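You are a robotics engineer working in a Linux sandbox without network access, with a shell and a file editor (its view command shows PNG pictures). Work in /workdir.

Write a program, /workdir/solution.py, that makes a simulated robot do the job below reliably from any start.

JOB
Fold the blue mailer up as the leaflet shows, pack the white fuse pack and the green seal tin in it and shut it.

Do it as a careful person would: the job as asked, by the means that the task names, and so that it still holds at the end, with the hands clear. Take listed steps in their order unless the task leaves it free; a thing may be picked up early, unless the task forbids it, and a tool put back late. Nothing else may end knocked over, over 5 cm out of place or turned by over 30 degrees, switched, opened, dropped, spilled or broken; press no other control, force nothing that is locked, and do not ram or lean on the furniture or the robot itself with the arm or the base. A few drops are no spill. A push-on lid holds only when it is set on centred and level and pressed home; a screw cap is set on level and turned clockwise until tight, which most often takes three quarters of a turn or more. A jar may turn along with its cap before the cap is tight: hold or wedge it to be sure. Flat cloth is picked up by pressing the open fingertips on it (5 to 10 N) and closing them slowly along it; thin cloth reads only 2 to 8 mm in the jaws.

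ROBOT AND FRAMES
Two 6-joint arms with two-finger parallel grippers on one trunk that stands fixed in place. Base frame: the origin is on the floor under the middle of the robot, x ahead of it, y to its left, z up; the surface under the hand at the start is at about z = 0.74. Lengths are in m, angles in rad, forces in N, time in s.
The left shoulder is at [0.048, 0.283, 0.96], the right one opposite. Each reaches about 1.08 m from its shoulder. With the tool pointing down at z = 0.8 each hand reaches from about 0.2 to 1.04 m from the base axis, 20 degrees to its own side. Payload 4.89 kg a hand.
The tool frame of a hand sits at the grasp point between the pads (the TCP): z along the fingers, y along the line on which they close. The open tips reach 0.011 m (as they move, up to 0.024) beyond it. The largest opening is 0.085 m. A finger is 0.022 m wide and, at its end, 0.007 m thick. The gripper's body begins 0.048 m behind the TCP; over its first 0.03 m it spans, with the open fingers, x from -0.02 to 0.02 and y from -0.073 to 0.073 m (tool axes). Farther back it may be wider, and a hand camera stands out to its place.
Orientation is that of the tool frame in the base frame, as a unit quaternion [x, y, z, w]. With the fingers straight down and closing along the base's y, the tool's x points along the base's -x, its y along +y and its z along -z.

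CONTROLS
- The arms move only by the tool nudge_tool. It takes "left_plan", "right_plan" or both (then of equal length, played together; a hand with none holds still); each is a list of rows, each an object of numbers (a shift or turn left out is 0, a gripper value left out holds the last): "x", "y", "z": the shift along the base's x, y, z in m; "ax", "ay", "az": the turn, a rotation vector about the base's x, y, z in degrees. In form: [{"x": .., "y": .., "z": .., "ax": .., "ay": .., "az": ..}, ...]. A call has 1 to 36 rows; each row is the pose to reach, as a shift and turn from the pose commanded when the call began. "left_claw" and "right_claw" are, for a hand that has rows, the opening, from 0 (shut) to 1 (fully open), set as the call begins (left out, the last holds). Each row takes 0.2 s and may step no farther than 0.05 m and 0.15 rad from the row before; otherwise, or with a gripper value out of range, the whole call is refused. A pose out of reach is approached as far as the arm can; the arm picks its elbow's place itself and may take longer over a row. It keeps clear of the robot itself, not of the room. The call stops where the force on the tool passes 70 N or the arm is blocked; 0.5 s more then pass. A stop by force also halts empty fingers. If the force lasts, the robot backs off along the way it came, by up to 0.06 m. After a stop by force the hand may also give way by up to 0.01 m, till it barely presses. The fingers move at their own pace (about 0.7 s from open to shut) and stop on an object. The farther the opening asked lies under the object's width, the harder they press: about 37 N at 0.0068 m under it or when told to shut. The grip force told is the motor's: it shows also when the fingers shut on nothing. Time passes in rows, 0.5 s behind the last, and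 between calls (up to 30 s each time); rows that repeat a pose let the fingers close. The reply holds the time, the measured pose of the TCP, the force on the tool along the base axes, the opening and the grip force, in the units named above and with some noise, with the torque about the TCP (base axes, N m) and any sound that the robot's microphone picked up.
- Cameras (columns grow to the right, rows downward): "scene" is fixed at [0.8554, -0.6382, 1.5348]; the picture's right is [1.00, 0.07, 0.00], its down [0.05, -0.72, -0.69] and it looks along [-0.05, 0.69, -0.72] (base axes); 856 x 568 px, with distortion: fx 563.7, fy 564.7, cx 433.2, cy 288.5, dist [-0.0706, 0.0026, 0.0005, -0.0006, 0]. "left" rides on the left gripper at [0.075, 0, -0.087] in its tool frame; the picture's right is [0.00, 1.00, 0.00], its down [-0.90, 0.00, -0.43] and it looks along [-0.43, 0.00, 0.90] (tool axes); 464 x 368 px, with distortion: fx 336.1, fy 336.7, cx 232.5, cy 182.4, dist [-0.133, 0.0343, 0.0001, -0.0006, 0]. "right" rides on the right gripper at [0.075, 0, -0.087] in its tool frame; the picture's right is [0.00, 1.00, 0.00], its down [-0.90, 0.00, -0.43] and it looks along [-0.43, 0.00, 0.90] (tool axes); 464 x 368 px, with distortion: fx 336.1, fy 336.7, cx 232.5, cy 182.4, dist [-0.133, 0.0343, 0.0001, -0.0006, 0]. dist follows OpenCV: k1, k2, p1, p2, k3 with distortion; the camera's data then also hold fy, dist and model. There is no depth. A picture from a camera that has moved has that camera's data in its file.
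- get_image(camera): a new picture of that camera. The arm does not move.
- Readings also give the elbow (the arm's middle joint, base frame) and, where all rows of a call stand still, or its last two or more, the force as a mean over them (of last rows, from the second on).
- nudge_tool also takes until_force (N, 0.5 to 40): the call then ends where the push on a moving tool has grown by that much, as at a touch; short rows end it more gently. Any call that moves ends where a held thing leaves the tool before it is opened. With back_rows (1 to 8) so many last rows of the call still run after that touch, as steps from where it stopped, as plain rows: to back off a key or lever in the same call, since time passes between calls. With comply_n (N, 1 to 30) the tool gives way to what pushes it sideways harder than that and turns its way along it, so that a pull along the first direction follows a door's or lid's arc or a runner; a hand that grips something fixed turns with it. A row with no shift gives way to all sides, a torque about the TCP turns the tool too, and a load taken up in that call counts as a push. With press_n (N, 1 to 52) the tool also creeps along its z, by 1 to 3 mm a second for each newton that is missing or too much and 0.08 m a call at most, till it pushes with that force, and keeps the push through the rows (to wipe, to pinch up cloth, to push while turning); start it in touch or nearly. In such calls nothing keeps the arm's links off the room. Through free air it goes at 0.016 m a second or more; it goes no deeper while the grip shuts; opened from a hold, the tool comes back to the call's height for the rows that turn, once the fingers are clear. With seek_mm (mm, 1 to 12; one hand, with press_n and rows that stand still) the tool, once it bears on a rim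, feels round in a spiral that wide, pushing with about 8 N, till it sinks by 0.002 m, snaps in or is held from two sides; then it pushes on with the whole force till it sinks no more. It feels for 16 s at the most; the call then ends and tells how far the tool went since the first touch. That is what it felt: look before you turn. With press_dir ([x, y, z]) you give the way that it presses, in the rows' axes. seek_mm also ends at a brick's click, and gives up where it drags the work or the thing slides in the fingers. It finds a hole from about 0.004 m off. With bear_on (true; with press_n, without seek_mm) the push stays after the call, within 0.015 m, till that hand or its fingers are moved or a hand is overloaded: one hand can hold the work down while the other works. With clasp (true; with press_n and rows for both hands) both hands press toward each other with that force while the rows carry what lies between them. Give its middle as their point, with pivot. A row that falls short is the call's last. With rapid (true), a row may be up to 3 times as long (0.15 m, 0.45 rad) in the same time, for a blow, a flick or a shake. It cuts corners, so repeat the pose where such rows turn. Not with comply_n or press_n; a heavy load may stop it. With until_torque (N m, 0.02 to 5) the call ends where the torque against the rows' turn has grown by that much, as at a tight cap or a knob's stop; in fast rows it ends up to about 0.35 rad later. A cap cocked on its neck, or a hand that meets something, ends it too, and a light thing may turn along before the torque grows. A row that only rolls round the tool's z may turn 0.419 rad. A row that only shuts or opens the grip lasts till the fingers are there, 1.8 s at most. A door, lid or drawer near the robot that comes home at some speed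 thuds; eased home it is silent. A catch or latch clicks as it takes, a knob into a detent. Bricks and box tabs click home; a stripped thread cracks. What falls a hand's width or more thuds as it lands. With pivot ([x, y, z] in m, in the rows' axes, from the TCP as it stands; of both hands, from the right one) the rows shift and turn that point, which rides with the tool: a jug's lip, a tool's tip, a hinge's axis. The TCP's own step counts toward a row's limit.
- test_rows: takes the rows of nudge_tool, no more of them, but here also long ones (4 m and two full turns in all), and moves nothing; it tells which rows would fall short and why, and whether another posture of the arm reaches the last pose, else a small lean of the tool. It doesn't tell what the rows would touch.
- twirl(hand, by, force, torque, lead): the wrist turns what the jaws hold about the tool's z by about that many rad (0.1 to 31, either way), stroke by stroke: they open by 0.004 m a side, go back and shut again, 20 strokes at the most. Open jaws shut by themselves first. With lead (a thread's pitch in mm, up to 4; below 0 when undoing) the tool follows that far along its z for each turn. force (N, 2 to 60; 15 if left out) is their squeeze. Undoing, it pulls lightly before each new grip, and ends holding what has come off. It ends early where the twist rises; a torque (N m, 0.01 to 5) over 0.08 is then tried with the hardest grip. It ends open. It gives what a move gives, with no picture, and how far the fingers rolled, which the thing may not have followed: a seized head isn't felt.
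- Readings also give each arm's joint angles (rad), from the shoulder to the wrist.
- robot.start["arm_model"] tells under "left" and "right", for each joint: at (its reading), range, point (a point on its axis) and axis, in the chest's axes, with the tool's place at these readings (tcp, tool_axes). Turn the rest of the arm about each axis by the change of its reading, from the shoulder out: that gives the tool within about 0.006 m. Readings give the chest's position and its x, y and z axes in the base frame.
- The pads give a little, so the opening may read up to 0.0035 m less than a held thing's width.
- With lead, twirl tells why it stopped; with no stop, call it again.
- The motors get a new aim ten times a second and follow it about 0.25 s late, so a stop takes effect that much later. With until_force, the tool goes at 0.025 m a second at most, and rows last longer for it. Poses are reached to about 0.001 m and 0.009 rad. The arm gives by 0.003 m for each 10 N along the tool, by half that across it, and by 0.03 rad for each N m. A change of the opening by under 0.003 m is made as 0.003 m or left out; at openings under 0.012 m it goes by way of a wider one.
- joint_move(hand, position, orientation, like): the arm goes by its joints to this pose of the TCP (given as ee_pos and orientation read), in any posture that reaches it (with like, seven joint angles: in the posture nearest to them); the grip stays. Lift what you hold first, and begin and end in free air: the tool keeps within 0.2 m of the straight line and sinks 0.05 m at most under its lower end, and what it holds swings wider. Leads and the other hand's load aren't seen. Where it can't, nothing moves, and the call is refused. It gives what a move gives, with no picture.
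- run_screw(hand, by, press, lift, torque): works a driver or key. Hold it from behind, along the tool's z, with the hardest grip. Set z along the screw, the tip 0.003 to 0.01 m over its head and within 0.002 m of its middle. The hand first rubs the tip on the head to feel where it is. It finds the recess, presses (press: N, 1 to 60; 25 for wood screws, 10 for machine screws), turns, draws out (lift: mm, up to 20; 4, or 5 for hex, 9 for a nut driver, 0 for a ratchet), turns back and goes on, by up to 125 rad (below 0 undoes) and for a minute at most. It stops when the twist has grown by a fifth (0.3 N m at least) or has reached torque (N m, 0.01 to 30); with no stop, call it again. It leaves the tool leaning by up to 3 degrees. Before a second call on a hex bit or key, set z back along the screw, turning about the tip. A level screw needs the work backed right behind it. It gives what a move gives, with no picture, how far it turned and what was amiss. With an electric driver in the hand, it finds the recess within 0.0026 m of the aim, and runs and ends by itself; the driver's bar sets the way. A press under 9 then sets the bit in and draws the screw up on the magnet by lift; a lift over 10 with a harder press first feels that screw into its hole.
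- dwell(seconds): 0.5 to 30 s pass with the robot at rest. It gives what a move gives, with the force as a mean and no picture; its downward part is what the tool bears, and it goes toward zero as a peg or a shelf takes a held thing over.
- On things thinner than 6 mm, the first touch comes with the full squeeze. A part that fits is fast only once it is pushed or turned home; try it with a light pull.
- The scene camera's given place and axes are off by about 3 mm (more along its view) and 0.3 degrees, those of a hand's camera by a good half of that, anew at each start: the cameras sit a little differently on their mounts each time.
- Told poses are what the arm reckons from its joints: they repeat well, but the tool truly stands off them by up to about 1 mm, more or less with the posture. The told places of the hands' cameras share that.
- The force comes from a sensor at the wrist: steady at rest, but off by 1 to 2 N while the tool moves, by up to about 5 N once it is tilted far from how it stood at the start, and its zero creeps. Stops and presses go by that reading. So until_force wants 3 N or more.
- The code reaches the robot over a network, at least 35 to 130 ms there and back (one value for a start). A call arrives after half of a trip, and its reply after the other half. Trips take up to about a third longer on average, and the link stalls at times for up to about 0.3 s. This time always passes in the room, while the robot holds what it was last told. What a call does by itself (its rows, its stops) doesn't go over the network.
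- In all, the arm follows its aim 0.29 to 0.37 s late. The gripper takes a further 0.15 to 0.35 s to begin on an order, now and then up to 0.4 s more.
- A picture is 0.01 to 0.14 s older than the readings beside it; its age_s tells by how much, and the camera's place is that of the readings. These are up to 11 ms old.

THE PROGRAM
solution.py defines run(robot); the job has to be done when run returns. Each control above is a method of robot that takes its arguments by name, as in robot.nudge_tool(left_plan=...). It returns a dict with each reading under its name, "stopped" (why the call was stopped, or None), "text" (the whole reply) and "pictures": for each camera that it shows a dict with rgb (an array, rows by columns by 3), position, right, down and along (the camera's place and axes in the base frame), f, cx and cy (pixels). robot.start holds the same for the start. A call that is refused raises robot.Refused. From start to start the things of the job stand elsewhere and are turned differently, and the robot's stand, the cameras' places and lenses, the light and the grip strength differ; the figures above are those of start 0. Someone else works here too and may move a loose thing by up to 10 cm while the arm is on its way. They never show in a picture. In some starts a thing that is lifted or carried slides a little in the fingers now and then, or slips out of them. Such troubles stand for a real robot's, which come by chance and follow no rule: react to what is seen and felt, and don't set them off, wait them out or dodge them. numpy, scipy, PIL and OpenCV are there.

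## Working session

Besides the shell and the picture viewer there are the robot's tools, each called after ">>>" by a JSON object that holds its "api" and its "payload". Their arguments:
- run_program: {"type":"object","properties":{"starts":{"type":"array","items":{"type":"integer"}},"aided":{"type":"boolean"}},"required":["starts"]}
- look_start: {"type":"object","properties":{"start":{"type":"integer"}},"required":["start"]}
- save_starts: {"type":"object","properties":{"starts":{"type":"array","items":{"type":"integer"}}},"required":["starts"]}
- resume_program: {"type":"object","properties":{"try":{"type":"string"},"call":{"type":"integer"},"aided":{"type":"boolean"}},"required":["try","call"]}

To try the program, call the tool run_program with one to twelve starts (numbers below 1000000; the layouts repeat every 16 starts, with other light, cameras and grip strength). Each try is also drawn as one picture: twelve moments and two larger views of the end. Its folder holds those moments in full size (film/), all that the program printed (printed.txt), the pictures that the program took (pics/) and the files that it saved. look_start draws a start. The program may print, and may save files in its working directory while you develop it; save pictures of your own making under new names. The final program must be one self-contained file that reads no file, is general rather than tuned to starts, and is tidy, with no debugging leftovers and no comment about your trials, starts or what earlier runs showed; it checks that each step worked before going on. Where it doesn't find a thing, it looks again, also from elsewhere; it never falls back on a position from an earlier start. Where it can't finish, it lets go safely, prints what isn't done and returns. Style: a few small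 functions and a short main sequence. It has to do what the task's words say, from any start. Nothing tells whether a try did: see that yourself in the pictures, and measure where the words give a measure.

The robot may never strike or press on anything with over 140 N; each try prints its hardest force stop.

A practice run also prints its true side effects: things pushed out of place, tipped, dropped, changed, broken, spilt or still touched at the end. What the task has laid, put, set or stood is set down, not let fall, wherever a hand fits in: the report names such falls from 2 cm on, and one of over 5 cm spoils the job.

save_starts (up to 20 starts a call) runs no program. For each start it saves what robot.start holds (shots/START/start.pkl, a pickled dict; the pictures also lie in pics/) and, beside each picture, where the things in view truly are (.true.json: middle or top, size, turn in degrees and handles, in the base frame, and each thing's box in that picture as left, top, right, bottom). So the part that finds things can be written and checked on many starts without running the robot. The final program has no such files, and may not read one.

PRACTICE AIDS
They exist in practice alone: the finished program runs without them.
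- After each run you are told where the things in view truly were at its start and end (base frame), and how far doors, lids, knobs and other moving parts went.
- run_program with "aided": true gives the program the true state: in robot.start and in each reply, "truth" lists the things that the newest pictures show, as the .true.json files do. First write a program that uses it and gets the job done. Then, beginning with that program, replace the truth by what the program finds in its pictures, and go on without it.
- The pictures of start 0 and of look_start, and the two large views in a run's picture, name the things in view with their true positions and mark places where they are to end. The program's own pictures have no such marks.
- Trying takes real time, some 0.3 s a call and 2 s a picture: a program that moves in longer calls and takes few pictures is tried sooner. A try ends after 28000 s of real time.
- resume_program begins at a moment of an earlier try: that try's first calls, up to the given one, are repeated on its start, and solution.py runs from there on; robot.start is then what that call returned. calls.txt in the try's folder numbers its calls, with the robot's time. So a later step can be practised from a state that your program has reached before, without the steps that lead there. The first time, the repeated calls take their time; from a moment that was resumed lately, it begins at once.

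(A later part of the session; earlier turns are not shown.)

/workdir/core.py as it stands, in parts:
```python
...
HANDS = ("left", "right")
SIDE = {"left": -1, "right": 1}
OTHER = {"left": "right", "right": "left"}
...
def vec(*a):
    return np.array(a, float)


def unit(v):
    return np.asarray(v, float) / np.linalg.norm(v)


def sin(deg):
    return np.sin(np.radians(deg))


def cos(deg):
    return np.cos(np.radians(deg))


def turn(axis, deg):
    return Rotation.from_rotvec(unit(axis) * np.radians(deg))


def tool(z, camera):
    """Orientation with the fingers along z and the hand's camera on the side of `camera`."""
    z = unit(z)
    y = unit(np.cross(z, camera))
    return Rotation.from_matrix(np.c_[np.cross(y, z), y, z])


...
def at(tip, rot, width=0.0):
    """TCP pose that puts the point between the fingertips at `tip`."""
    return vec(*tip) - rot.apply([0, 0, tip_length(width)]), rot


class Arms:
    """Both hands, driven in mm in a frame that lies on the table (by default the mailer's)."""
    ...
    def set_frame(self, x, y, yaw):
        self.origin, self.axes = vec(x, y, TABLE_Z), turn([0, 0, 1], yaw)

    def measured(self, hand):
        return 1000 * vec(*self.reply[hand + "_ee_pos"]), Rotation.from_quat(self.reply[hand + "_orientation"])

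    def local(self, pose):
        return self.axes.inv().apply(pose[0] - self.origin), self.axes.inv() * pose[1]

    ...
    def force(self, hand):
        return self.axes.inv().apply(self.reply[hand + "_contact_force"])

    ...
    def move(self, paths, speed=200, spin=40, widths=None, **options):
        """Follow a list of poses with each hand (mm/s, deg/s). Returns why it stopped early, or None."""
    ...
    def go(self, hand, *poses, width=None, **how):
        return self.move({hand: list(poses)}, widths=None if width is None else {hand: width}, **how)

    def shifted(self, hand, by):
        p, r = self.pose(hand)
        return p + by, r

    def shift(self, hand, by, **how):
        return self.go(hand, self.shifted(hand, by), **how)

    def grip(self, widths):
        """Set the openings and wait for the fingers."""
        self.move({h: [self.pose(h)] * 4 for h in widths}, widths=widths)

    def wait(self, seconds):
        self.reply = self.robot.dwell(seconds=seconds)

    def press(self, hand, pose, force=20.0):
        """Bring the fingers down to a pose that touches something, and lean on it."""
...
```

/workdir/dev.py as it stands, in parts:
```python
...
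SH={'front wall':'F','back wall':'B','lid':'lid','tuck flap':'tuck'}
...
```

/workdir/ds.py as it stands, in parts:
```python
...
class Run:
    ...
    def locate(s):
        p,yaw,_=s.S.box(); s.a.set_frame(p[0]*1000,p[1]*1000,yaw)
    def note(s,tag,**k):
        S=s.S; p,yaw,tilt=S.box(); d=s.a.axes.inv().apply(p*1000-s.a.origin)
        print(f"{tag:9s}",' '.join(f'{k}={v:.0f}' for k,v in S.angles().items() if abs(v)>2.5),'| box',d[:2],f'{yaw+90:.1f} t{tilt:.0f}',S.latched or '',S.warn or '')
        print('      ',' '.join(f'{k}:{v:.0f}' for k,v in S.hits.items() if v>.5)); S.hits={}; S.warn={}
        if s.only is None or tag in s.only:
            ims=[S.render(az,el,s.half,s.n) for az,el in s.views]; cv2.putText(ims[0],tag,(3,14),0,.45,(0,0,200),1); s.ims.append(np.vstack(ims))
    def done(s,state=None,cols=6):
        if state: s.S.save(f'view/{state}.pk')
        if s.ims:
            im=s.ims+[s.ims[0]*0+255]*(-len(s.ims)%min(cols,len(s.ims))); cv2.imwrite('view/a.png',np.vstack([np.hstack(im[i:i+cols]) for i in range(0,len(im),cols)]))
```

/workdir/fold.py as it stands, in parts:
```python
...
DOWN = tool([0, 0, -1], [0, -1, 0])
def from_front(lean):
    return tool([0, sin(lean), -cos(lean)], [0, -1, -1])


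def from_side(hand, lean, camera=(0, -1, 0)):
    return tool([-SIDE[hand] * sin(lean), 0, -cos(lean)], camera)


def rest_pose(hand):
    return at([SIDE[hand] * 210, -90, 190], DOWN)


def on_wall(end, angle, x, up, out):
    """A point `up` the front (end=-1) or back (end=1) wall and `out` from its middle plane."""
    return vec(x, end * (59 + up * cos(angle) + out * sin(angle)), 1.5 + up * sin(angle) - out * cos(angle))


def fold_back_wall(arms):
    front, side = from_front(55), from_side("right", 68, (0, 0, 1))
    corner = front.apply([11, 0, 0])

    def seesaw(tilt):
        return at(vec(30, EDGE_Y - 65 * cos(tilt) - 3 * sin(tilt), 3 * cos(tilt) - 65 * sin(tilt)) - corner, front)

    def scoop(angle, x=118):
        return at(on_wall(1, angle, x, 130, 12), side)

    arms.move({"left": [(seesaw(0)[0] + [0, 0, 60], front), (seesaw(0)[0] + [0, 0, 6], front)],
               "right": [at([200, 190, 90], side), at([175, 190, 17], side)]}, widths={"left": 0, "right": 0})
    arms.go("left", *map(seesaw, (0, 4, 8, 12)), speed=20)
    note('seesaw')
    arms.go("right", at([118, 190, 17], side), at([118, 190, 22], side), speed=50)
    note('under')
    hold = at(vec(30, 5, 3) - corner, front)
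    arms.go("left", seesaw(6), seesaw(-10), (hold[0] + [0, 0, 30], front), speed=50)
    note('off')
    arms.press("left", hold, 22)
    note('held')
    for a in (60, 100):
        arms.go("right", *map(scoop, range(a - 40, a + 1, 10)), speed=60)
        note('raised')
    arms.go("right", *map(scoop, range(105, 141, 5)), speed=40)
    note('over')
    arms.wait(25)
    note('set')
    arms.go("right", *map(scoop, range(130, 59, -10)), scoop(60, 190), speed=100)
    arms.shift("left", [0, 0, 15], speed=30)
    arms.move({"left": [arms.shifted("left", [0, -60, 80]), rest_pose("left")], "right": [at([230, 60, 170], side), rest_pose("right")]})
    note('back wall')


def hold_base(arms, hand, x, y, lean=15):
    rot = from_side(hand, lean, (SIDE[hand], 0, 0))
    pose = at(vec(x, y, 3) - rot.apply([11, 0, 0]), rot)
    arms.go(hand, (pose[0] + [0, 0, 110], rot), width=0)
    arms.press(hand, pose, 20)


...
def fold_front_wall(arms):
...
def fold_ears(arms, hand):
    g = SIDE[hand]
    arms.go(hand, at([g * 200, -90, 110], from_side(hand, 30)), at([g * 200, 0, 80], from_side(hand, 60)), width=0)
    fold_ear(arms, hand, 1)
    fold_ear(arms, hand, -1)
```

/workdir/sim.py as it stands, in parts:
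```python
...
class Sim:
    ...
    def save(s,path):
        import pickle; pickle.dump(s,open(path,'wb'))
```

View /workdir/view/a.png

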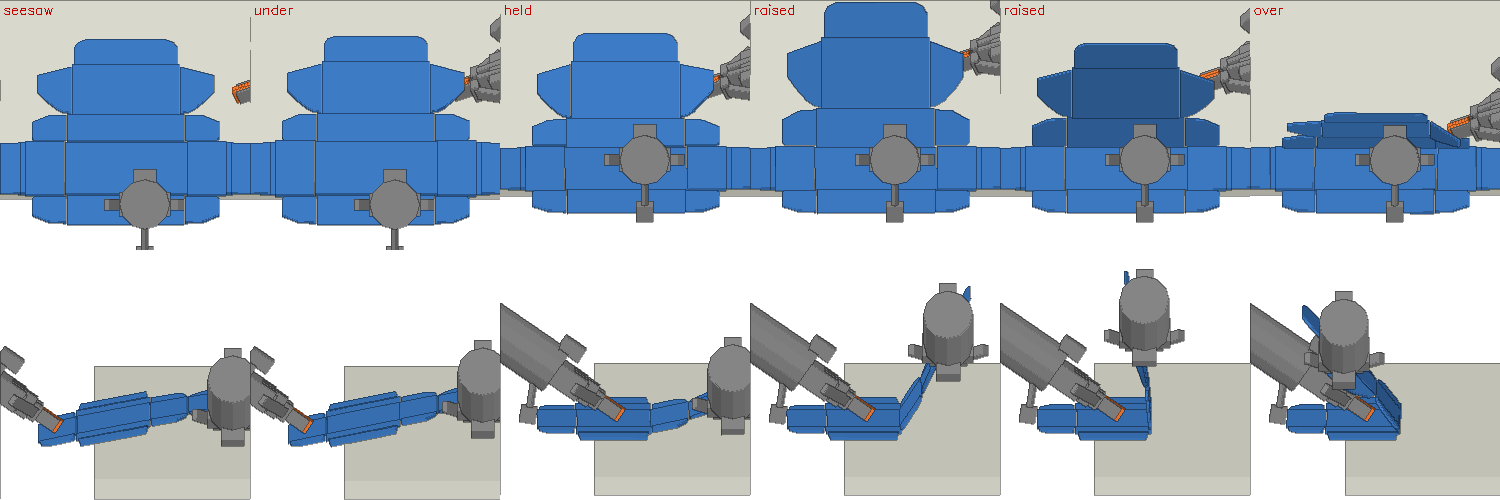

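```bash
cd /workdir; python - <<'EOF'
s=open('fold.py').read()
s=s.replace('front, side = from_front(55), from_side("right", 68, (0, 0, 1))','front, side = from_front(62), from_side("right", 68, (0, 0, 1))')
s=s.replace('''    def scoop(angle, x=118):
        return at(on_wall(1, angle, x, 130, 12), side)
''','''    def scoop(angle, out=0):
        x, up, lean = (np.interp(angle, (90, 135), v) for v in ((118, 75), (130, 110), (68, 42)))
        return at(on_wall(1, angle, x + out, up, 12), from_side("right", lean, (1, 0, 1)))
''').replace('scoop(60, 190)','scoop(60, 70)').replace('vec(30, 5, 3) - corner','vec(30, -5, 3) - corner')
open('fold.py','w').write(s)
EOF
time python - <<'EOF'
from ds import *
r=Run(); r.only=('over','below','ear 90','ear over'); fold.fold_back_wall(r.a); r.S.save('view/s1.pk'); r.locate()
fold.fold_front_wall(r.a); r.S.save('view/s2.pk'); r.locate(); fold.fold_ears(r.a,'right'); r.done('s2r',cols=7)
EOF
```

```text
seesaw     | box [-0.  -0.8] 0.0 t11  
       
under      | box [-0.  -0.9] 0.0 t12  
       
off        | box [-0.1 -0.9] 0.0 t11  
       
held      B=12 lid=6 Rw=10 | box [-0.2 -0.5] 0.1 t0  
       r.fing-|Rw:2 l.pad+|base:11 l.pad-|base:11
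raised    B=57 lid=6 Rw=8 | box [-0.3 -0.7] 0.1 t0  
       l.pad+|base:11 l.pad-|base:11 r.fing-|Rw:2
raised    B=96 lid=6 Rw=5 | box [-0.3 -0.9] 0.0 t0  
       l.pad+|base:11 l.pad-|base:11 r.fing-|Rw:2
over      B=137 | box [-1.8 -1.3] -0.0 t0  
       l.pad+|base:11 l.pad-|base:11 r.fing-|Rw:5 r.knu-|Rw:12 r.pad-|Rw:2 r.pad+|lid:4 r.pad+|Rw:1 r.fing+|Rw:2 l.bbox|lid:1
set       B=136 lid=3 | box [-1.8 -2.4] -0.9 t0  
       l.pad+|base:11 l.pad-|base:11 l.bbox|lid:1 r.pad+|lid:4
back wall B=80 | box [-1.8 -2.5] -1.0 t0  
       l.pad+|base:11 l.pad-|base:11 r.fing+|Rw:1 r.pad+|Rw:1 r.pad+|lid:1 r.pad-|Rw:1 r.fing-|Rw:1 r.knu-|Rw:3 r.link-|Rw:1
below     B=74 | box [-0.2  0.5] -1.2 t0  
       l.link+|lid:1 l.pad+|base:10 l.pad-|base:10 r.knu-|F:1
raised    F=66 B=74 | box [-0.1  1.1] -1.0 t0  
       l.pad+|base:10 l.pad-|base:15 r.knu-|F:2 r.pad+|F:2 r.pad-|F:3
over      F=135 B=74 | box [0.1 2.1] -0.6 t0  
       l.pad+|base:10 l.pad-|base:11 r.pad+|F:4 r.pad-|F:2
set       F=129 B=76 | box [0.2 6.4] 0.7 t0  
       l.pad+|base:10 l.pad-|base:10 r.pad+|F:5 r.pad-|F:2
front wall F=79 B=76 | box [0.2 6.4] 0.7 t0  
       l.pad+|base:10 l.pad-|base:10 r.pad+|F:3
ear 90    F=79 B=77 Rbe=89 | box [-0.2 -0.2] 0.5 t0  
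       l.pad+|base:10 l.pad-|base:10 l.link+|lid:1 r.fing+|Rbe:2 r.pad+|Rbe:2
ear over  F=79 B=65 Rbe=161 | box [-0.3 -0. ] 0.6 t0  
       l.pad+|base:10 l.pad-|base:10 l.link+|lid:1 r.pad+|Rbe:3 r.pad-|Rbe:2
ear       F=79 B=77 Rbe=91 | box [-0.4  0.4] 0.8 t0  
       l.pad+|base:10 l.pad-|base:10 r.pad-|Rbe:2 r.pad+|Rbe:1
ear 90    F=109 B=79 Rfe=18 Rbe=91 Ro=-3 | box [-4.3 10.9] 7.5 t1  
       l.pad+|base:11 l.pad-|base:12 r.pad+|Rfe:5 r.pad-|Rfe:13 Ro|Rfe:13
ear over  F=94 B=80 Rfe=5 Rbe=91 | box [-4.5 12.1] 8.6 t0  
       l.pad+|base:11 l.pad-|base:12 Ro|Rfe:13 r.pad-|Rfe:13 r.pad-|F:6 r.pad+|F:1
ear       F=79 B=80 Rfe=5 Rbe=91 | box [-4. 13.] 9.4 t0  
       l.pad+|base:10 l.pad-|base:11 r.pad+|F:1 r.pad-|F:5 r.pad-|Rfe:3 r.pad+|Rfe:1
real	0m12.289s
user	0m12.405s
sys	0m0.072s
```

View /workdir/view/a.png

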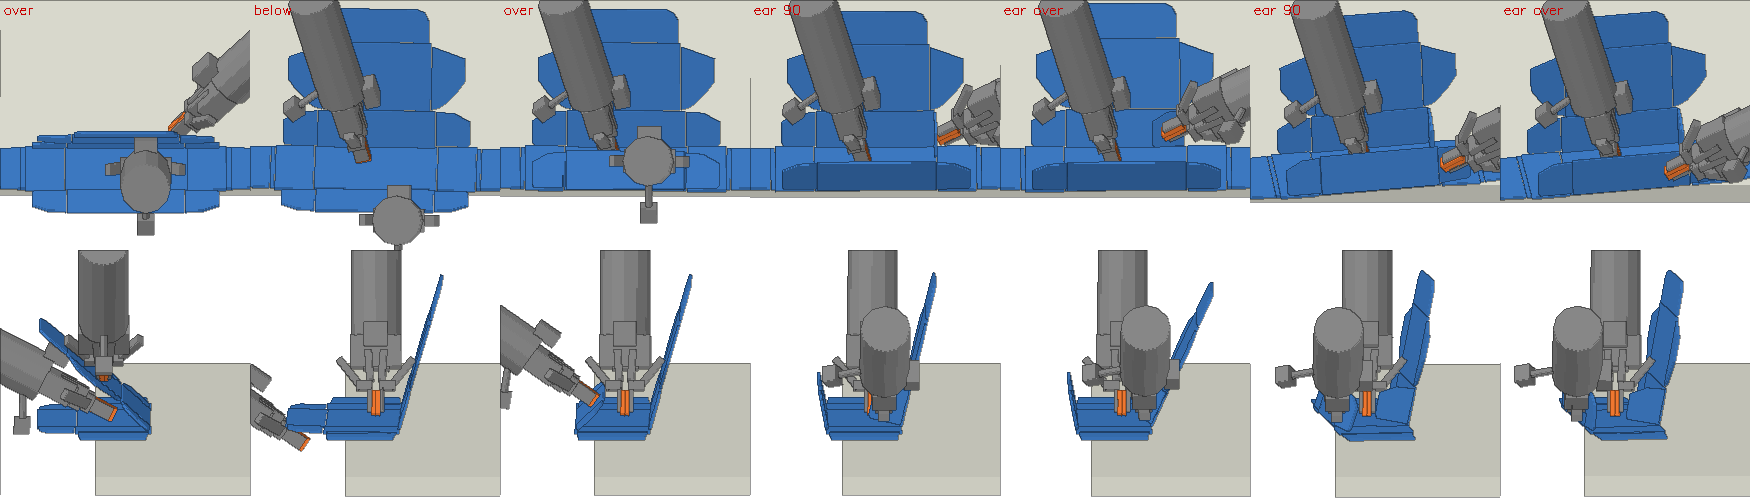

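```bash
cd /workdir; python - <<'EOF'
s=open('fold.py').read()
s=s[:s.index('def hold_base')]+'''def hold_base(arms, hand, x, y, rot=None):
    rot = from_side(hand, 15, (SIDE[hand], 0, 0)) if rot is None else rot
    pose = at(vec(x, y, 3) - rot.apply([11, 0, 0]) * [0, 0, 1], rot)
    arms.go(hand, (pose[0] + [0, 0, 110], rot), width=0)
    arms.press(hand, pose, 22)


def leave_base(arms, hand):
    arms.shift(hand, [0, 0, 12], speed=30)
    arms.go(hand, arms.shifted(hand, [0, 0, 105]), rest_pose(hand))


def fold_front_wall(arms):
    front = from_front(55)

    def push(angle):
        return at(on_wall(-1, angle, 40, 48, 3.5), front)

    hold_base(arms, "left", -30, 14, DOWN)
    arms.go("right", at([60, -190, 40], front), at([40, -150, -55], front), push(-60), width=0)
    note('below')
    arms.go("right", *map(push, range(-50, 61, 10)), speed=40)
    note('raised')
    arms.go("right", *map(push, range(70, 141, 10)), speed=30)
    note('over')
    arms.wait(25)
    note('set')
    arms.go("right", *map(push, range(130, 49, -10)), at([60, -150, 90], front), speed=80)
    arms.go("right", rest_pose("right"))
    leave_base(arms, "left")
    note('front wall')


def fold_ear(arms, hand, end, wall=78):
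    g = SIDE[hand]

    def push(angle):
        rot = turn([0, 0, 1], g * end * np.interp(angle, (0, 150), (10, -25))) * from_side(hand, 52)
        return at(on_wall(end, wall, g * (95 + 44 * cos(angle) + 5 * sin(angle)), 18, 12 * cos(angle) - 44 * sin(angle)), rot)

    start = push(-20)
    arms.go(hand, (start[0] + [g * 55, 0, 45], start[1]), start, speed=150)
    arms.go(hand, *map(push, range(0, 46, 15)), speed=50)
    note('ear 45')
    arms.go(hand, *map(push, range(60, 91, 15)), speed=50)
    note('ear 90')
    arms.go(hand, *map(push, range(100, 161, 10)), speed=40)
    note('ear over')
    arms.wait(5)
    arms.go(hand, *map(push, range(150, 59, -30)), at([g * 190, 0, 60], from_side(hand, 52)), speed=100)
    note('ear')


def fold_ears(arms, hand):
    g = SIDE[hand]
    hold_base(arms, OTHER[hand], -g * 35, 0)
    arms.go(hand, at([g * 200, 0, 80], from_side(hand, 52)), width=0)
    fold_ear(arms, hand, 1)
    fold_ear(arms, hand, -1)


def fold_side_wall(arms, hand):
    g = SIDE[hand]
    scoop = turn([0, 0, 1], -g * 35) * from_side(hand, 62)

    def lift(angle):
        rot = turn([0, 0, 1], -g * np.interp(angle, (10, 50), (35, 0))) * from_side(hand, 62)
        y, up = np.interp(angle, (15, 50), (-47, -10)), np.interp(angle, (30, 60), (112, 60))
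        return at([g * (98.3 + up * cos(angle) + 12 * sin(angle)), y, 1.5 + up * sin(angle) - 12 * cos(angle)], rot)

    def jaws(lean, width, x, z):
        """The outer finger's inner tip edge at (x, z)."""
        rot = from_side(hand, lean)
        return at(vec(g * x, 0, z) + width / 2 * vec(-g * cos(lean), 0, sin(lean)), rot, width)

    arms.go(hand, at([g * 250, -95, 40], scoop), at([g * 240, -75, -8], scoop), lift(-5), speed=120, width=0)
    note('below')
    arms.go(hand, *map(lift, range(0, 41, 10)), speed=60)
    note('40')
    arms.go(hand, *map(lift, range(50, 81, 10)), speed=60)
    note('80')
    arms.go(hand, jaws(62, 70, 128, 22), width=70, speed=50)
    note('opened')
    for lean, width, x, z in ((62, 70, 100, 30), (45, 66, 100, 32), (33, 58, 100, 34), (24, 46, 100, 34), (15, 34, 100, 34), (8, 22, 100, 32)):
        arms.go(hand, jaws(lean, width, x, z), width=width, speed=30, spin=20)
        note(f'l{lean}')
    arms.go(hand, jaws(0, 10, 100, 30), width=0, speed=30, spin=20)
    arms.wait(1)
    note('pinch')
    arms.grip({hand: 25})
    arms.go(hand, arms.shifted(hand, [0, 0, 70]), rest_pose(hand))
    leave_base(arms, OTHER[hand])
    note('side wall')
'''
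open('fold.py','w').write(s)
EOF
time python - <<'EOF'
from ds import *
r=Run('s1',views=((0,5),(90,89))); r.only=()
fold.fold_front_wall(r.a); r.S.save('view/s2.pk'); r.locate(); fold.fold_ears(r.a,'right'); r.S.save('view/s3.pk'); r.locate()
r.only=None; r.views=((0,3),); fold.fold_side_wall(r.a,'right'); r.done('s4')
EOF
```

```text
below     B=80 | box [-0.2  1.7] -0.4 t0  
       l.pad+|base:11 l.pad-|base:11 r.ilink+|F:10 r.ilink-|F:2 r.knu+|F:5 r.knu-|F:3
raised    F=65 B=80 | box [0.  1.6] -0.2 t0  
       l.pad+|base:11 l.pad-|base:11 r.ilink+|F:7 r.knu+|F:3 r.knu-|F:1 r.pad+|F:4 r.pad-|F:1
over      F=134 B=80 | box [0.1 2.3] 0.1 t0  
       l.pad+|base:11 l.pad-|base:11 r.pad+|F:5 r.pad-|F:1
set       F=129 B=80 | box [0.2 5.8] 1.6 t0  
       l.pad+|base:11 l.pad-|base:11 r.pad+|F:6 r.pad-|F:1
front wall F=79 B=80 | box [0.3 5.6] 1.6 t0  
       l.pad+|base:11 l.pad-|base:11 r.pad+|F:3
ear 45    F=79 B=86 Rbe=46 | box [-0.1 -0.2] 1.5 t0  
       l.pad+|base:11 l.pad-|base:11 r.pad+|Rbe:2
ear 90    F=79 B=85 Rbe=92 | box [-0.2 -0.3] 1.4 t0  
       l.pad+|base:11 l.pad-|base:11 r.pad+|Rbe:2
ear over  F=79 B=72 Rbe=156 | box [-0.3 -0.2] 1.5 t0  
       l.pad+|base:11 l.pad-|base:11 r.pad+|Rbe:2
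ear       F=79 B=80 Rbe=88 | box [-0.4  0.1] 1.7 t0  
       l.pad+|base:11 l.pad-|base:11 r.pad+|Rbe:2
ear 45    F=85 B=80 Rfe=46 Rbe=88 | box [-0.5  0.3] 1.8 t0  
       l.pad+|base:11 l.pad-|base:11 r.fing+|Rfe:1 r.pad+|Rfe:2
ear 90    F=84 B=80 Rfe=91 Rbe=88 | box [-0.5  0.4] 1.8 t0  
       l.pad+|base:11 l.pad-|base:11 r.pad+|Rfe:2
ear over  F=72 B=80 Rfe=155 Rbe=88 | box [-0.7  0.3] 1.8 t0  
       l.pad+|base:11 l.pad-|base:11 r.pad+|Rfe:2
ear       F=79 B=80 Rfe=88 Rbe=88 | box [-0.8 -0.1] 1.5 t0  
       l.pad+|base:11 l.pad-|base:11 r.pad+|Rfe:2
below     F=79 B=80 Rfe=88 Rbe=88 | box [0. 0.] 1.5 t0  
       l.pad+|base:11 l.pad-|base:11 r.pad+|table:7
40        F=79 B=80 Rfe=88 Rbe=88 Ro=37 Rt=5 Ri=4 | box [-0.1  0.1] 1.6 t0  
       r.pad+|table:14 l.pad+|base:11 l.pad-|base:11 r.fing+|Ri:2
80        F=79 B=80 Rfe=88 Rbe=88 Ro=73 | box [-0.3  0.2] 1.6 t0  
       l.pad+|base:11 l.pad-|base:11 r.fing+|Ri:3 r.knu+|Ri:3 r.pad+|Rt:2
opened    F=79 B=80 Rfe=96 Rbe=97 Ro=92 Rt=5 Ri=4 | box [-0.6  0.8] 2.0 t0  
       l.pad+|base:11 l.pad-|base:12 r.pad+|Rt:2 r.pad+|Ri:6 Ro|Rfe:1 Ro|Rbe:1
l62       F=68 B=67 Rfe=123 Rbe=122 Ro=104 Rt=9 Ri=7 | box [-0.9  0.7] 1.9 t0  
       l.pad+|base:11 l.pad-|base:11 Ro|Rfe:11 Ro|Rbe:13 r.pad+|Ri:4
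l45       F=60 B=59 Rfe=130 Rbe=130 Ro=112 Rt=19 Ri=8 | box [-1.   0.6] 1.9 t0  
       l.pad+|base:11 l.pad-|base:11 Ro|Rfe:24 Ro|Rbe:23 r.pad+|Ri:6
l33       F=56 B=56 Rfe=145 Rbe=144 Ro=121 Rt=18 Ri=6 | box [-1.   0.6] 1.9 t0  
       l.pad+|base:11 l.pad-|base:11 Ro|Rfe:23 Ro|Rbe:22 r.pad+|Ri:6
l24       F=56 B=55 Rfe=155 Rbe=154 Ro=128 Rt=10 | box [-1.1  0.6] 1.9 t0  
       l.pad+|base:11 l.pad-|base:11 Ro|Rfe:20 Ro|Rbe:19 r.pad+|Ri:5 r.pad+|Rt:4
l15       F=56 B=55 Rfe=158 Rbe=157 Ro=130 Rt=7 | box [-1.2  0.6] 1.9 t0  
       l.pad+|base:11 l.pad-|base:11 Ro|Rfe:18 Ro|Rbe:17 r.pad+|Rt:9 r.pad+|Ro:8
l8        F=56 B=55 Rfe=152 Rbe=150 Ro=125 Rt=7 | box [-1.4  0.6] 1.9 t0  
       l.pad+|base:11 l.pad-|base:11 Ro|Rfe:18 Ro|Rbe:17 r.pad+|Ro:6 r.fing+|Ro:1
pinch     F=61 B=60 Rfe=131 Rbe=130 Ro=112 Rt=13 Ri=3 | box [-1.7  0.6] 1.8 t0  
       l.pad+|base:11 l.pad-|base:11 Ro|Rfe:22 Ro|Rbe:21 r.fing+|Ro:6 r.knu+|Ri:4
side wall F=79 B=80 Rfe=92 Rbe=91 Ro=73 Rt=7 | box [-2.3  0.5] 1.8 t0  
       l.pad+|base:11 l.pad-|base:11 Ro|Rfe:23 Ro|Rbe:22 r.fing+|Ro:9 r.fing+|Rt:3 r.fing+|Ri:2
real	0m9.626s
user	0m9.658s
sys	0m0.113s
```

View /workdir/view/a.png

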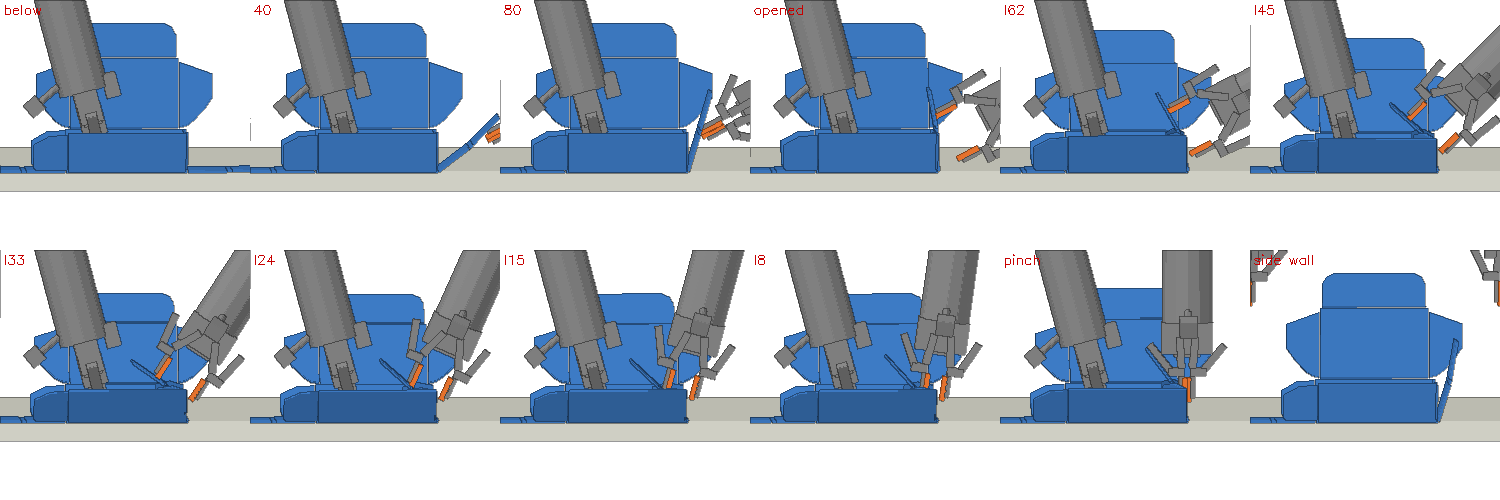

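```bash
cd /workdir; python - <<'EOF'
s=open('fold.py').read()
s=s.replace('at([40, -150, -55], front), push(-60), width=0)','at([40, -145, -28], front), push(-30), width=0)').replace('range(-50, 61, 10)','range(-20, 61, 10)')
a=s.index('    def jaws('); b=s.index("    arms.go(hand, jaws(0, 10")
s=s[:a]+'''    def roll(angle):
        """The inner finger leads the inner wall round; the outer one stays outside the outer wall."""
        lean = np.interp(angle, (0, 90, 180), (62, 30, 0))
        along = np.interp(angle, (90, 180), (52, 36))
        hinge = np.interp(angle, (0, 90, 180), (98.3, 95, 91.4)), np.interp(angle, (0, 90, 180), (70, 68, 64.5))
        x = hinge[0] - along * sin(angle) + 1.5 * cos(angle)
        z = hinge[1] + along * cos(angle) + 1.5 * sin(angle)
        width = 66 if angle <= 90 else (100 - x) / cos(lean)
        return at(vec(g * x, 0, z) - width / 2 * vec(-g * cos(lean), 0, sin(lean)), from_side(hand, lean), width), width

    arms.go(hand, at([g * 250, -95, 40], scoop), at([g * 240, -75, -8], scoop), lift(-5), speed=120, width=0)
    note('below')
    arms.go(hand, *map(lift, range(0, 41, 10)), speed=60)
    note('40')
    arms.go(hand, *map(lift, range(50, 81, 10)), speed=60)
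    note('80')
    start = roll(0)[0]
    arms.go(hand, (start[0] + [g * 25, 0, -8], start[1]), speed=60)
    arms.go(hand, start, width=66, speed=40)
    note('opened')
    for a in (30, 60, 90):
        arms.go(hand, roll(a - 15)[0], roll(a)[0], speed=50, spin=25)
        note(f'r{a}')
    for a in (115, 135, 150, 165):
        pose, width = roll(a)
        arms.go(hand, pose, width=width, speed=40, spin=25)
        note(f'r{a}')
'''+s[b:].replace("jaws(0, 10, 100, 30)","roll(180)[0]")
s=s.replace("y, up = np.interp(angle, (15, 50), (-47, -10)), np.interp(angle, (30, 60), (112, 60))","y, up = np.interp(angle, (15, 50), (-52, 0)), np.interp(angle, (30, 70), (112, 90))")
open('fold.py','w').write(s)
EOF
time python - <<'EOF'
from ds import *
r=Run('s3',views=((0,3),),half=.15)
fold.fold_side_wall(r.a,'right'); r.done('s4')
EOF
```

```text
below     F=79 B=80 Rfe=88 Rbe=88 | box [0. 0.] 1.5 t0  
       l.pad+|base:11 l.pad-|base:11
40        F=79 B=80 Rfe=88 Rbe=88 Ro=36 Rt=5 Ri=5 | box [-0.1  0.2] 1.7 t0  
       l.pad+|base:11 l.pad-|base:11 r.fing+|Ri:3
80        F=79 B=80 Rfe=88 Rbe=88 Ro=73 Rt=4 Ri=3 | box [-0.3  0.2] 1.7 t0  
       l.pad+|base:11 l.pad-|base:11 r.fing+|Ri:3 r.pad+|Ri:2
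opened    F=79 B=80 Rfe=89 Rbe=89 Ro=86 Rt=6 Ri=5 | box [-0.4  0.2] 1.7 t0  
       l.pad+|base:11 l.pad-|base:11 r.pad+|Ri:3
r30       F=78 B=80 Rfe=99 Rbe=100 Ro=92 Rt=15 Ri=10 | box [-0.5  0.2] 1.7 t0  
       l.pad+|base:11 l.pad-|base:11 r.pad+|Ri:2 Ro|Rfe:1 Ro|Rbe:1
r60       F=78 B=79 Rfe=95 Rbe=95 Ro=91 Rt=45 Ri=10 | box [-0.5  0.2] 1.7 t0  
       l.pad+|base:11 l.pad-|base:11 Ro|Rfe:1 Ro|Rbe:1 r.pad+|Ri:3
r90       F=80 B=80 Rfe=93 Rbe=92 Ro=90 Rt=76 Ri=10 | box [-0.5  0.2] 1.7 t0  
       l.pad+|base:11 l.pad-|base:11 r.pad+|Ri:3 Rt|Rfe:3 Rt|Rbe:2
r115      F=81 B=81 Rfe=93 Rbe=93 Ro=89 Rt=87 Ri=26 | box [-0.7  0.2] 1.7 t0  
       l.pad+|base:11 l.pad-|base:11 Ro|Rfe:4 Rt|Rfe:6 Ro|Rbe:1 r.pad-|Ro:7 r.pad+|Ri:7 Rt|Rbe:2 Rbe|Ri:1
r135      F=82 B=82 Rfe=89 Rbe=89 Ro=88 Rt=92 Ri=42 | box [-0.9  0.2] 1.7 t0  
       l.pad+|base:11 l.pad-|base:11 Ro|Rfe:1 Rt|Rfe:4 Rfe|Ri:2 Ro|Rbe:1 Rt|Rbe:3 Rbe|Ri:1 r.pad-|Ro:11 r.pad+|Ri:8
r150      F=82 B=82 Rfe=89 Rbe=89 Ro=88 Rt=93 Ri=56 | box [-0.9  0.2] 1.7 t0  
       l.pad+|base:11 l.pad-|base:11 Rt|Rfe:2 Rfe|Ri:1 Rt|Rbe:2 Rbe|Ri:1 r.pad-|Ro:8 r.pad+|Ri:4 Ro|Rbe:1
r165      F=83 B=83 Rfe=89 Rbe=89 Ro=89 Rt=94 Ri=70 | box [-0.9  0.2] 1.7 t0  
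       l.pad+|base:11 l.pad-|base:11 Rt|Rfe:2 Rfe|Ri:1 Rt|Rbe:1 r.pad-|Ro:10 r.pad+|Ri:4 Ro|Rfe:1 Ro|Rbe:1 Rbe|Ri:2
pinch     F=82 B=82 Rfe=90 Rbe=90 Ro=89 Rt=90 Ri=90 | box [-0.9  0.2] 1.6 t0 {'R'} 
       l.pad+|base:11 l.pad-|base:11 Ro|Rfe:2 Rt|Rfe:3 Rfe|Ri:8 Ro|Rbe:2 Rt|Rbe:2 Rbe|Ri:9 r.pad-|Ro:37 r.pad+|Ri:37
side wall F=82 B=82 Rfe=90 Rbe=90 Ro=90 Rt=90 Ri=90 | box [-0.9  0.2] 1.6 t0 {'R'} 
       l.pad+|base:11 l.pad-|base:11 Rt|Rfe:1 Rt|Rbe:1
real	0m4.156s
user	0m4.156s
sys	0m0.140s
```

View /workdir/view/a.png

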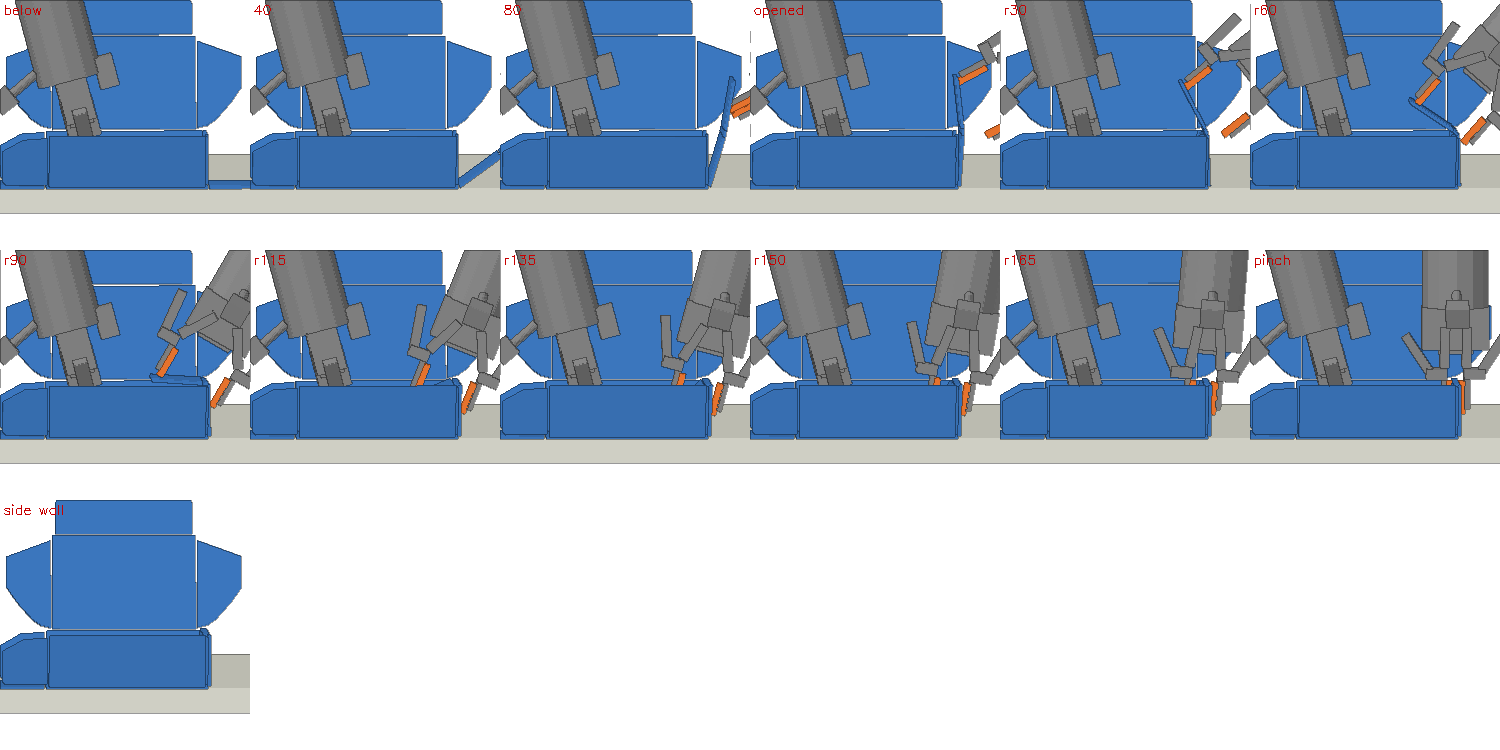

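```bash
cd /workdir; cat > cage.py <<'EOF'
from core import *
import fold
ARM_BASE = {"left": vec(60, 420), "right": vec(60, -420)}
PIVOT = vec(0, 55)
CORNERS = [vec(149, 59.5), vec(-149, 59.5), vec(-149, -59.5), vec(149, -59.5)]
TIP_POINTS = np.array([(x, y, z) for x in np.linspace(-11, 11, 23) for y in np.linspace(-6.5, 6.5, 14) for z in (0, -1, -2, -3)])


def wrap(deg):
    return (deg + 180) % 360 - 180


def spun(v, deg):
    return turn([0, 0, 1], deg).apply([v[0], v[1], 0])[:2]


def reaching(hand, xy, least=0.0):
    """Fingers down, camera toward the robot, leaning as far as it takes to reach xy."""
    out = xy - ARM_BASE[hand]
    lean = max(least, np.degrees(np.arcsin(np.clip((np.linalg.norm(out) - 880) / 266, 0, 0.8))))
    way = unit(out)
    return tool([*way * sin(lean), -cos(lean)], [*-way, 0])


def corner_pose(hand, blank, corner, gap, z):
    """Closed fingertips standing in a concave corner of the blank, `gap` from both edges."""
    x, y, yaw = blank
    rot = reaching(hand, vec(x, y) + spun(corner, yaw), 10)
    points = (turn([0, 0, 1], -yaw) * rot).apply(TIP_POINTS)
    low = points[:, 2].min()
    foot = points[points[:, 2] < low + 2.4, :2] * np.sign(corner)
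    return at([*vec(x, y) + spun(corner + np.sign(corner) * (gap - foot.min(0)), yaw), z - low], rot)


def plan_slide(blank, goal):
    """The corners for the two hands, and the blank's poses on its way toward the goal."""
    need, plans = wrap(goal[2] - blank[2]), []
    for corner in CORNERS:
        start = wrap(np.degrees(np.arctan2(corner[1], corner[0])) + blank[2] - 90)
        if abs(start) <= 72:
            plans.append((np.clip(start + need, -72, 72) - start, abs(start), corner))
    by, _, corner = max(plans, key=lambda p: (round(abs(p[0])), -p[1]))
    here, there = (vec(*p[:2]) + spun(PIVOT, p[2]) for p in (blank, goal))
    way = [(here + (there - here) * k, blank[2]) for k in np.linspace(0, 1, 8)]
    way += [(there, blank[2] + by * k) for k in np.linspace(0, 1, int(abs(by) / 5) + 2)[1:]]
    return {"left": corner, "right": -corner}, [(*p - spun(PIVOT, yaw), yaw) for p, yaw in way]


def slide_blank(arms, blank, goal):
    arms.set_frame(0, 0, 0)
    corners, way = plan_slide(blank, goal)

    def poses(steps, gap, z):
        return {h: [corner_pose(h, p, corners[h], gap, z) for p in steps] for h in HANDS}

    arms.move(poses(way[:1], 9, 60), widths={"left": 0, "right": 0})
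    arms.move(poses(way[:1], 9, 8), speed=100)
    arms.move(poses(way[:1] * 3, 9, -2), speed=20)
    print('touch', [np.round(arms.local(arms.measured(h))[0] - arms.pose(h)[0], 1) for h in HANDS], [arms.force(h) for h in HANDS])
    arms.move(poses(way[:1], 9, 0.7), speed=20)
    arms.move(poses(way, 1.2, 0.7), speed=50, spin=20)
    print('end', [np.round(arms.local(arms.measured(h))[0] - arms.pose(h)[0], 1) for h in HANDS], [arms.force(h) for h in HANDS])
    arms.move({h: poses(way[-1:], 6, 2)[h] + poses(way[-1:], 6, 100)[h] for h in HANDS}, speed=100)
    fold.note('slid')
EOF
cat > /tmp/t.py <<'EOF'
from ds import *
import cage,json
Y={0:(848,99,125),1:(876,-17,71),2:(760,46,-66),3:(762,-128,-49),4:(727,85,-105),6:(814,-127,140),9:(868,-32,127),10:(772,-47,-142),14:(791,-71,27)}
for k,(x,y,yaw) in Y.items():
    S=sim.Sim(c=(x/1000,y/1000),yaw=yaw,edge=.575); a=core.Arms(S); out=[]
    for it in range(3):
        p,yw,_=S.box(); goal=(605,0,-90)
        if abs(cage.wrap(yw+90))<3 and abs(p[0]*1000-605)<5: break
        import io,contextlib
        with contextlib.redirect_stdout(io.StringIO()): cage.slide_blank(a,(p[0]*1000,p[1]*1000,yw),goal)
        p,yw,_=S.box(); out.append((np.round(p[:2]*1000,1).tolist(),round(yw,1)))
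    print(k,out,S.warn,' '.join(f'{k}:{v:.0f}' for k,v in S.hits.items() if v>2 and 'table' not in k))
EOF
PYTHONPATH=. python /tmp/t.py
```

```text
Traceback (most recent call last):
  File "/tmp/t.py", line 1, in <module>
    from ds import *
  File "/workdir/ds.py", line 2, in <module>
    import sys,pickle,numpy as np,cv2,sim,core,fold
ModuleNotFoundError: No module named 'cv2'
```

```bash
cd /workdir; echo $PYTHONPATH; cp /tmp/t.py t.py; time python t.py
```

```text
0 [([654.4, 62.9], np.float64(178.6)), ([568.8, -13.3], np.float64(-105.2)), ([608.7, 2.5], np.float64(-94.5))] {} l.pad-|Rfe:3 r.pad+|Lt:3 l.pad-|Lo:4 r.pad+|Rbe:4 r.pad-|Rw:5 r.pad+|Rw:6
1 [([657.9, -56.8], np.float64(-0.8)), ([569.2, 12.4], np.float64(-75.0)), ([609.0, -2.6], np.float64(-85.4))] {} r.pad+|Lo:2 r.pad+|Lfe:3 l.pad-|Ro:6 l.pad-|Lbe:4 r.pad+|Ro:3 l.pad+|Lw:4 l.pad-|Lw:5
2 [([620.6, 2.8], np.float64(-84.8)), ([616.1, -2.6], np.float64(-85.6)), ([612.5, -3.0], np.float64(-85.9))] {} l.pad-|Lo:2 l.pad-|Lbe:5
3 [([606.0, -2.9], np.float64(-85.3)), ([607.1, -2.3], np.float64(-86.6)), ([606.9, -2.1], np.float64(-86.9))] {} r.pad+|Ro:3 l.pad-|Lbe:3
4 [([604.8, 4.5], np.float64(-94.8)), ([604.9, 3.6], np.float64(-94.1)), ([604.9, 2.6], np.float64(-93.3))] {} 
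6 [([667.9, 61.0], np.float64(178.6)), ([563.3, -10.9], np.float64(-103.9)), ([606.7, 3.0], np.float64(-94.5))] {} r.pad+|Lo:7 l.pad-|Lo:4 r.pad+|Rbe:4 r.pad-|Rw:5 r.pad+|Rw:4
9 [([663.9, 58.9], np.float64(-179.7)), ([563.0, -10.3], np.float64(-103.9)), ([606.6, 2.7], np.float64(-94.4))] {} r.pad+|Lo:6 l.pad-|Lo:4 r.pad+|Rbe:4 r.pad-|Rw:5 r.pad+|Rw:5
10 [([617.7, -3.6], np.float64(-94.8)), ([615.2, 1.9], np.float64(-93.9)), ([612.0, 2.6], np.float64(-93.9))] {} r.pad+|Ro:2 r.pad+|Rbe:5 r.pad-|Rbe:3
14 [([659.6, -57.2], np.float64(-1.3)), ([563.3, 10.2], np.float64(-76.2)), ([606.4, -2.6], np.float64(-85.7))] {} l.pad-|Ro:4 r.pad+|Ro:4 l.pad-|Lbe:4 l.pad+|Lw:4 l.pad-|Lw:5
real	0m46.265s
user	0m46.218s
sys	0m0.104s
```

```bash
cd /workdir; python - <<'EOF'
s=open('cage.py').read()
a=s.index('    need, plans'); b=s.index('    here, there')
s=s[:a]+'''    need = wrap(goal[2] - blank[2])
    sense = 1 if need > 0 else -1
    corner = vec(149, -sense * 59.5)
    start = wrap(np.degrees(np.arctan2(corner[1], corner[0])) + blank[2] - 90)
    if not -100 <= sense * start < 80:
        corner, start = -corner, wrap(start + 180)
    by = np.clip(start + need, -92, 92) - start
'''+s[b:]
s=s.replace("spun(corner, yaw), 10)","spun(corner, yaw))").replace("poses(way, 1.2, 0.7)","poses(way, vec(1.5, 0.5), 1)").replace("poses(way[:1], 9, 0.7)","poses(way[:1], 9, 1)")
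open('cage.py','w').write(s)
EOF
time python t.py
```

```text
0 [([640.8, 52.6], np.float64(-157.3)), ([640.8, 52.6], np.float64(-157.3)), ([640.8, 52.6], np.float64(-157.3))] {'arms': -89} l.bbox|r.cam:47 r.body|l.bbox:92 l.palm|r.link+:80 l.knu+|r.knu+:35 l.fing+|r.fing+:16 l.pad+|r.fing+:51
1 [([640.8, -52.6], np.float64(-22.7)), ([640.8, -52.6], np.float64(-22.7)), ([640.8, -52.6], np.float64(-22.7))] {'arms': -87} l.cam|r.bbox:47 l.body|r.bbox:92 l.link-|r.palm:80 l.knu-|r.knu-:35 l.fing-|r.fing-:17 l.fing-|r.pad-:51
2 [([603.6, -2.5], np.float64(-89.3))] {} 
3 [([603.6, -2.5], np.float64(-89.3))] {} 
4 [([603.6, 2.5], np.float64(-90.7))] {} 
6 [([640.8, 52.6], np.float64(-157.3)), ([640.8, 52.6], np.float64(-157.3)), ([640.8, 52.6], np.float64(-157.3))] {'arms': -89} l.bbox|r.cam:47 r.body|l.bbox:92 l.palm|r.link+:80 l.knu+|r.knu+:35 l.fing+|r.fing+:16 l.pad+|r.fing+:51
9 [([640.8, 52.6], np.float64(-157.3)), ([640.8, 52.6], np.float64(-157.3)), ([640.8, 52.6], np.float64(-157.3))] {'arms': -89} l.bbox|r.cam:47 r.body|l.bbox:92 l.palm|r.link+:80 l.knu+|r.knu+:35 l.fing+|r.fing+:16 l.pad+|r.fing+:51
10 [([603.6, 2.5], np.float64(-90.7))] {} 
14 [([640.8, -52.6], np.float64(-22.7)), ([640.8, -52.6], np.float64(-22.7)), ([640.8, -52.6], np.float64(-22.7))] {'arms': -87} l.cam|r.bbox:47 l.body|r.bbox:92 l.link-|r.palm:80 l.knu-|r.knu-:35 l.fing-|r.fing-:16 l.fing-|r.pad-:51
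real	0m44.100s
user	0m44.134s
sys	0m0.107s
```

```bash
cd /workdir; python - <<'EOF'
s=open('cage.py').read()
s=s.replace("    fold.note('slid')","    stand_by(arms)\n    fold.note('slid')")
s=s.replace("def slide_blank(","""def stand_by(arms):
    arms.set_frame(0, 0, 0)
    arms.move({h: [at([560, -SIDE[h] * 220, 190], tool([0, 0, -1], [-1, 0, 0]))] for h in HANDS})


def slide_blank(""")
open('cage.py','w').write(s)
EOF
python t.py
cat > devr.py <<'EOF'
"""Real-sim dev helper: truth-based locate, notes."""
import numpy as np, core, fold
from dev import SH
np.set_printoptions(precision=1,suppress=True,linewidth=200)
class R:
    def __init__(s,robot,looks=(),cams=('scene',)):
        s.r=robot; s.a=core.Arms(robot); s.T={}; s.looks=looks; s.cams=cams; s.take(robot.start); fold.note=s.note; s.n=0
        for name in ('nudge_tool','dwell','get_image'): s.wrap(name)
    def wrap(s,name):
        f=getattr(s.r,name)
        def g(**k):
            s.n+=1; o=f(**k)
            odd={k:v for k,v in o.items() if 'sound' in k or 'heard' in k or 'click' in str(k)}
            if odd or (name!='get_image' and ('click' in o['text'] or 'thud' in o['text'])): print('   SOUND',s.n,odd or [l for l in o['text'].split('\n') if 'click' in l or 'thud' in l])
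            return o
        try: setattr(s.r,name,g)
        except Exception as e: print('nowrap',e)
    def take(s,st):
        tr=st.get('truth',[]); tr=tr if isinstance(tr,list) else tr['things']
        for t in tr: s.T[t['name']]=t
        return {t['name']:t for t in tr}
    def blank(s):
        m=s.T['blue mailer']; return m['centre'][0]*1000,m['centre'][1]*1000,m['yaw']
    def look(s,cams=None):
        seen={}
        for c in cams or s.cams: seen.update(s.take(s.r.get_image(camera=c)))
        s.ang={SH[n[12:]]:t['now'] for n,t in sorted(seen.items()) if 'now' in t and n[12:] in SH}
        return ' '.join(f'{k}={v:.0f}' for k,v in s.ang.items() if abs(v)>2.5)+(f" box{s.blank()} t{seen['blue mailer']['tilt']}" if 'blue mailer' in seen else ' nobox')
    def locate(s):
        print('#',s.n,s.look()); s.a.set_frame(*s.blank())
    def note(s,tag,**k):
        a=s.a; F=' '.join(f'{h[0]}{np.round(a.force(h)).astype(int)}' for h in core.HANDS)
        print(s.n,tag,F,s.look() if s.looks is True or tag in s.looks else '')
EOF
cat > solution.py <<'EOF'
import sys; sys.path.insert(0,'/workdir')
from devr import *
import cage
def run(robot):
    r=R(robot,looks=True); a=r.a
    cage.stand_by(a); r.locate()
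    cage.slide_blank(a,r.blank(),(612,0,-90))
    a.set_frame(*r.blank())
    fold.fold_back_wall(a); a.set_frame(*r.blank())
    fold.fold_front_wall(a)
EOF
```

```text
0 [([640.8, 52.6], np.float64(-157.3)), ([603.6, 2.5], np.float64(-90.7))] {} 
1 [([640.8, -52.6], np.float64(-22.7)), ([603.6, -2.5], np.float64(-89.3))] {} 
2 [([603.6, -2.5], np.float64(-89.3))] {} 
3 [([603.6, -2.5], np.float64(-89.3))] {} 
4 [([603.6, 2.5], np.float64(-90.7))] {} 
6 [([640.8, 52.6], np.float64(-157.3)), ([603.6, 2.5], np.float64(-90.7))] {} 
9 [([640.8, 52.6], np.float64(-157.3)), ([603.6, 2.5], np.float64(-90.7))] {} 
10 [([603.6, 2.5], np.float64(-90.7))] {} 
14 [([640.8, -52.6], np.float64(-22.7)), ([603.6, -2.5], np.float64(-89.3))] {} 
```

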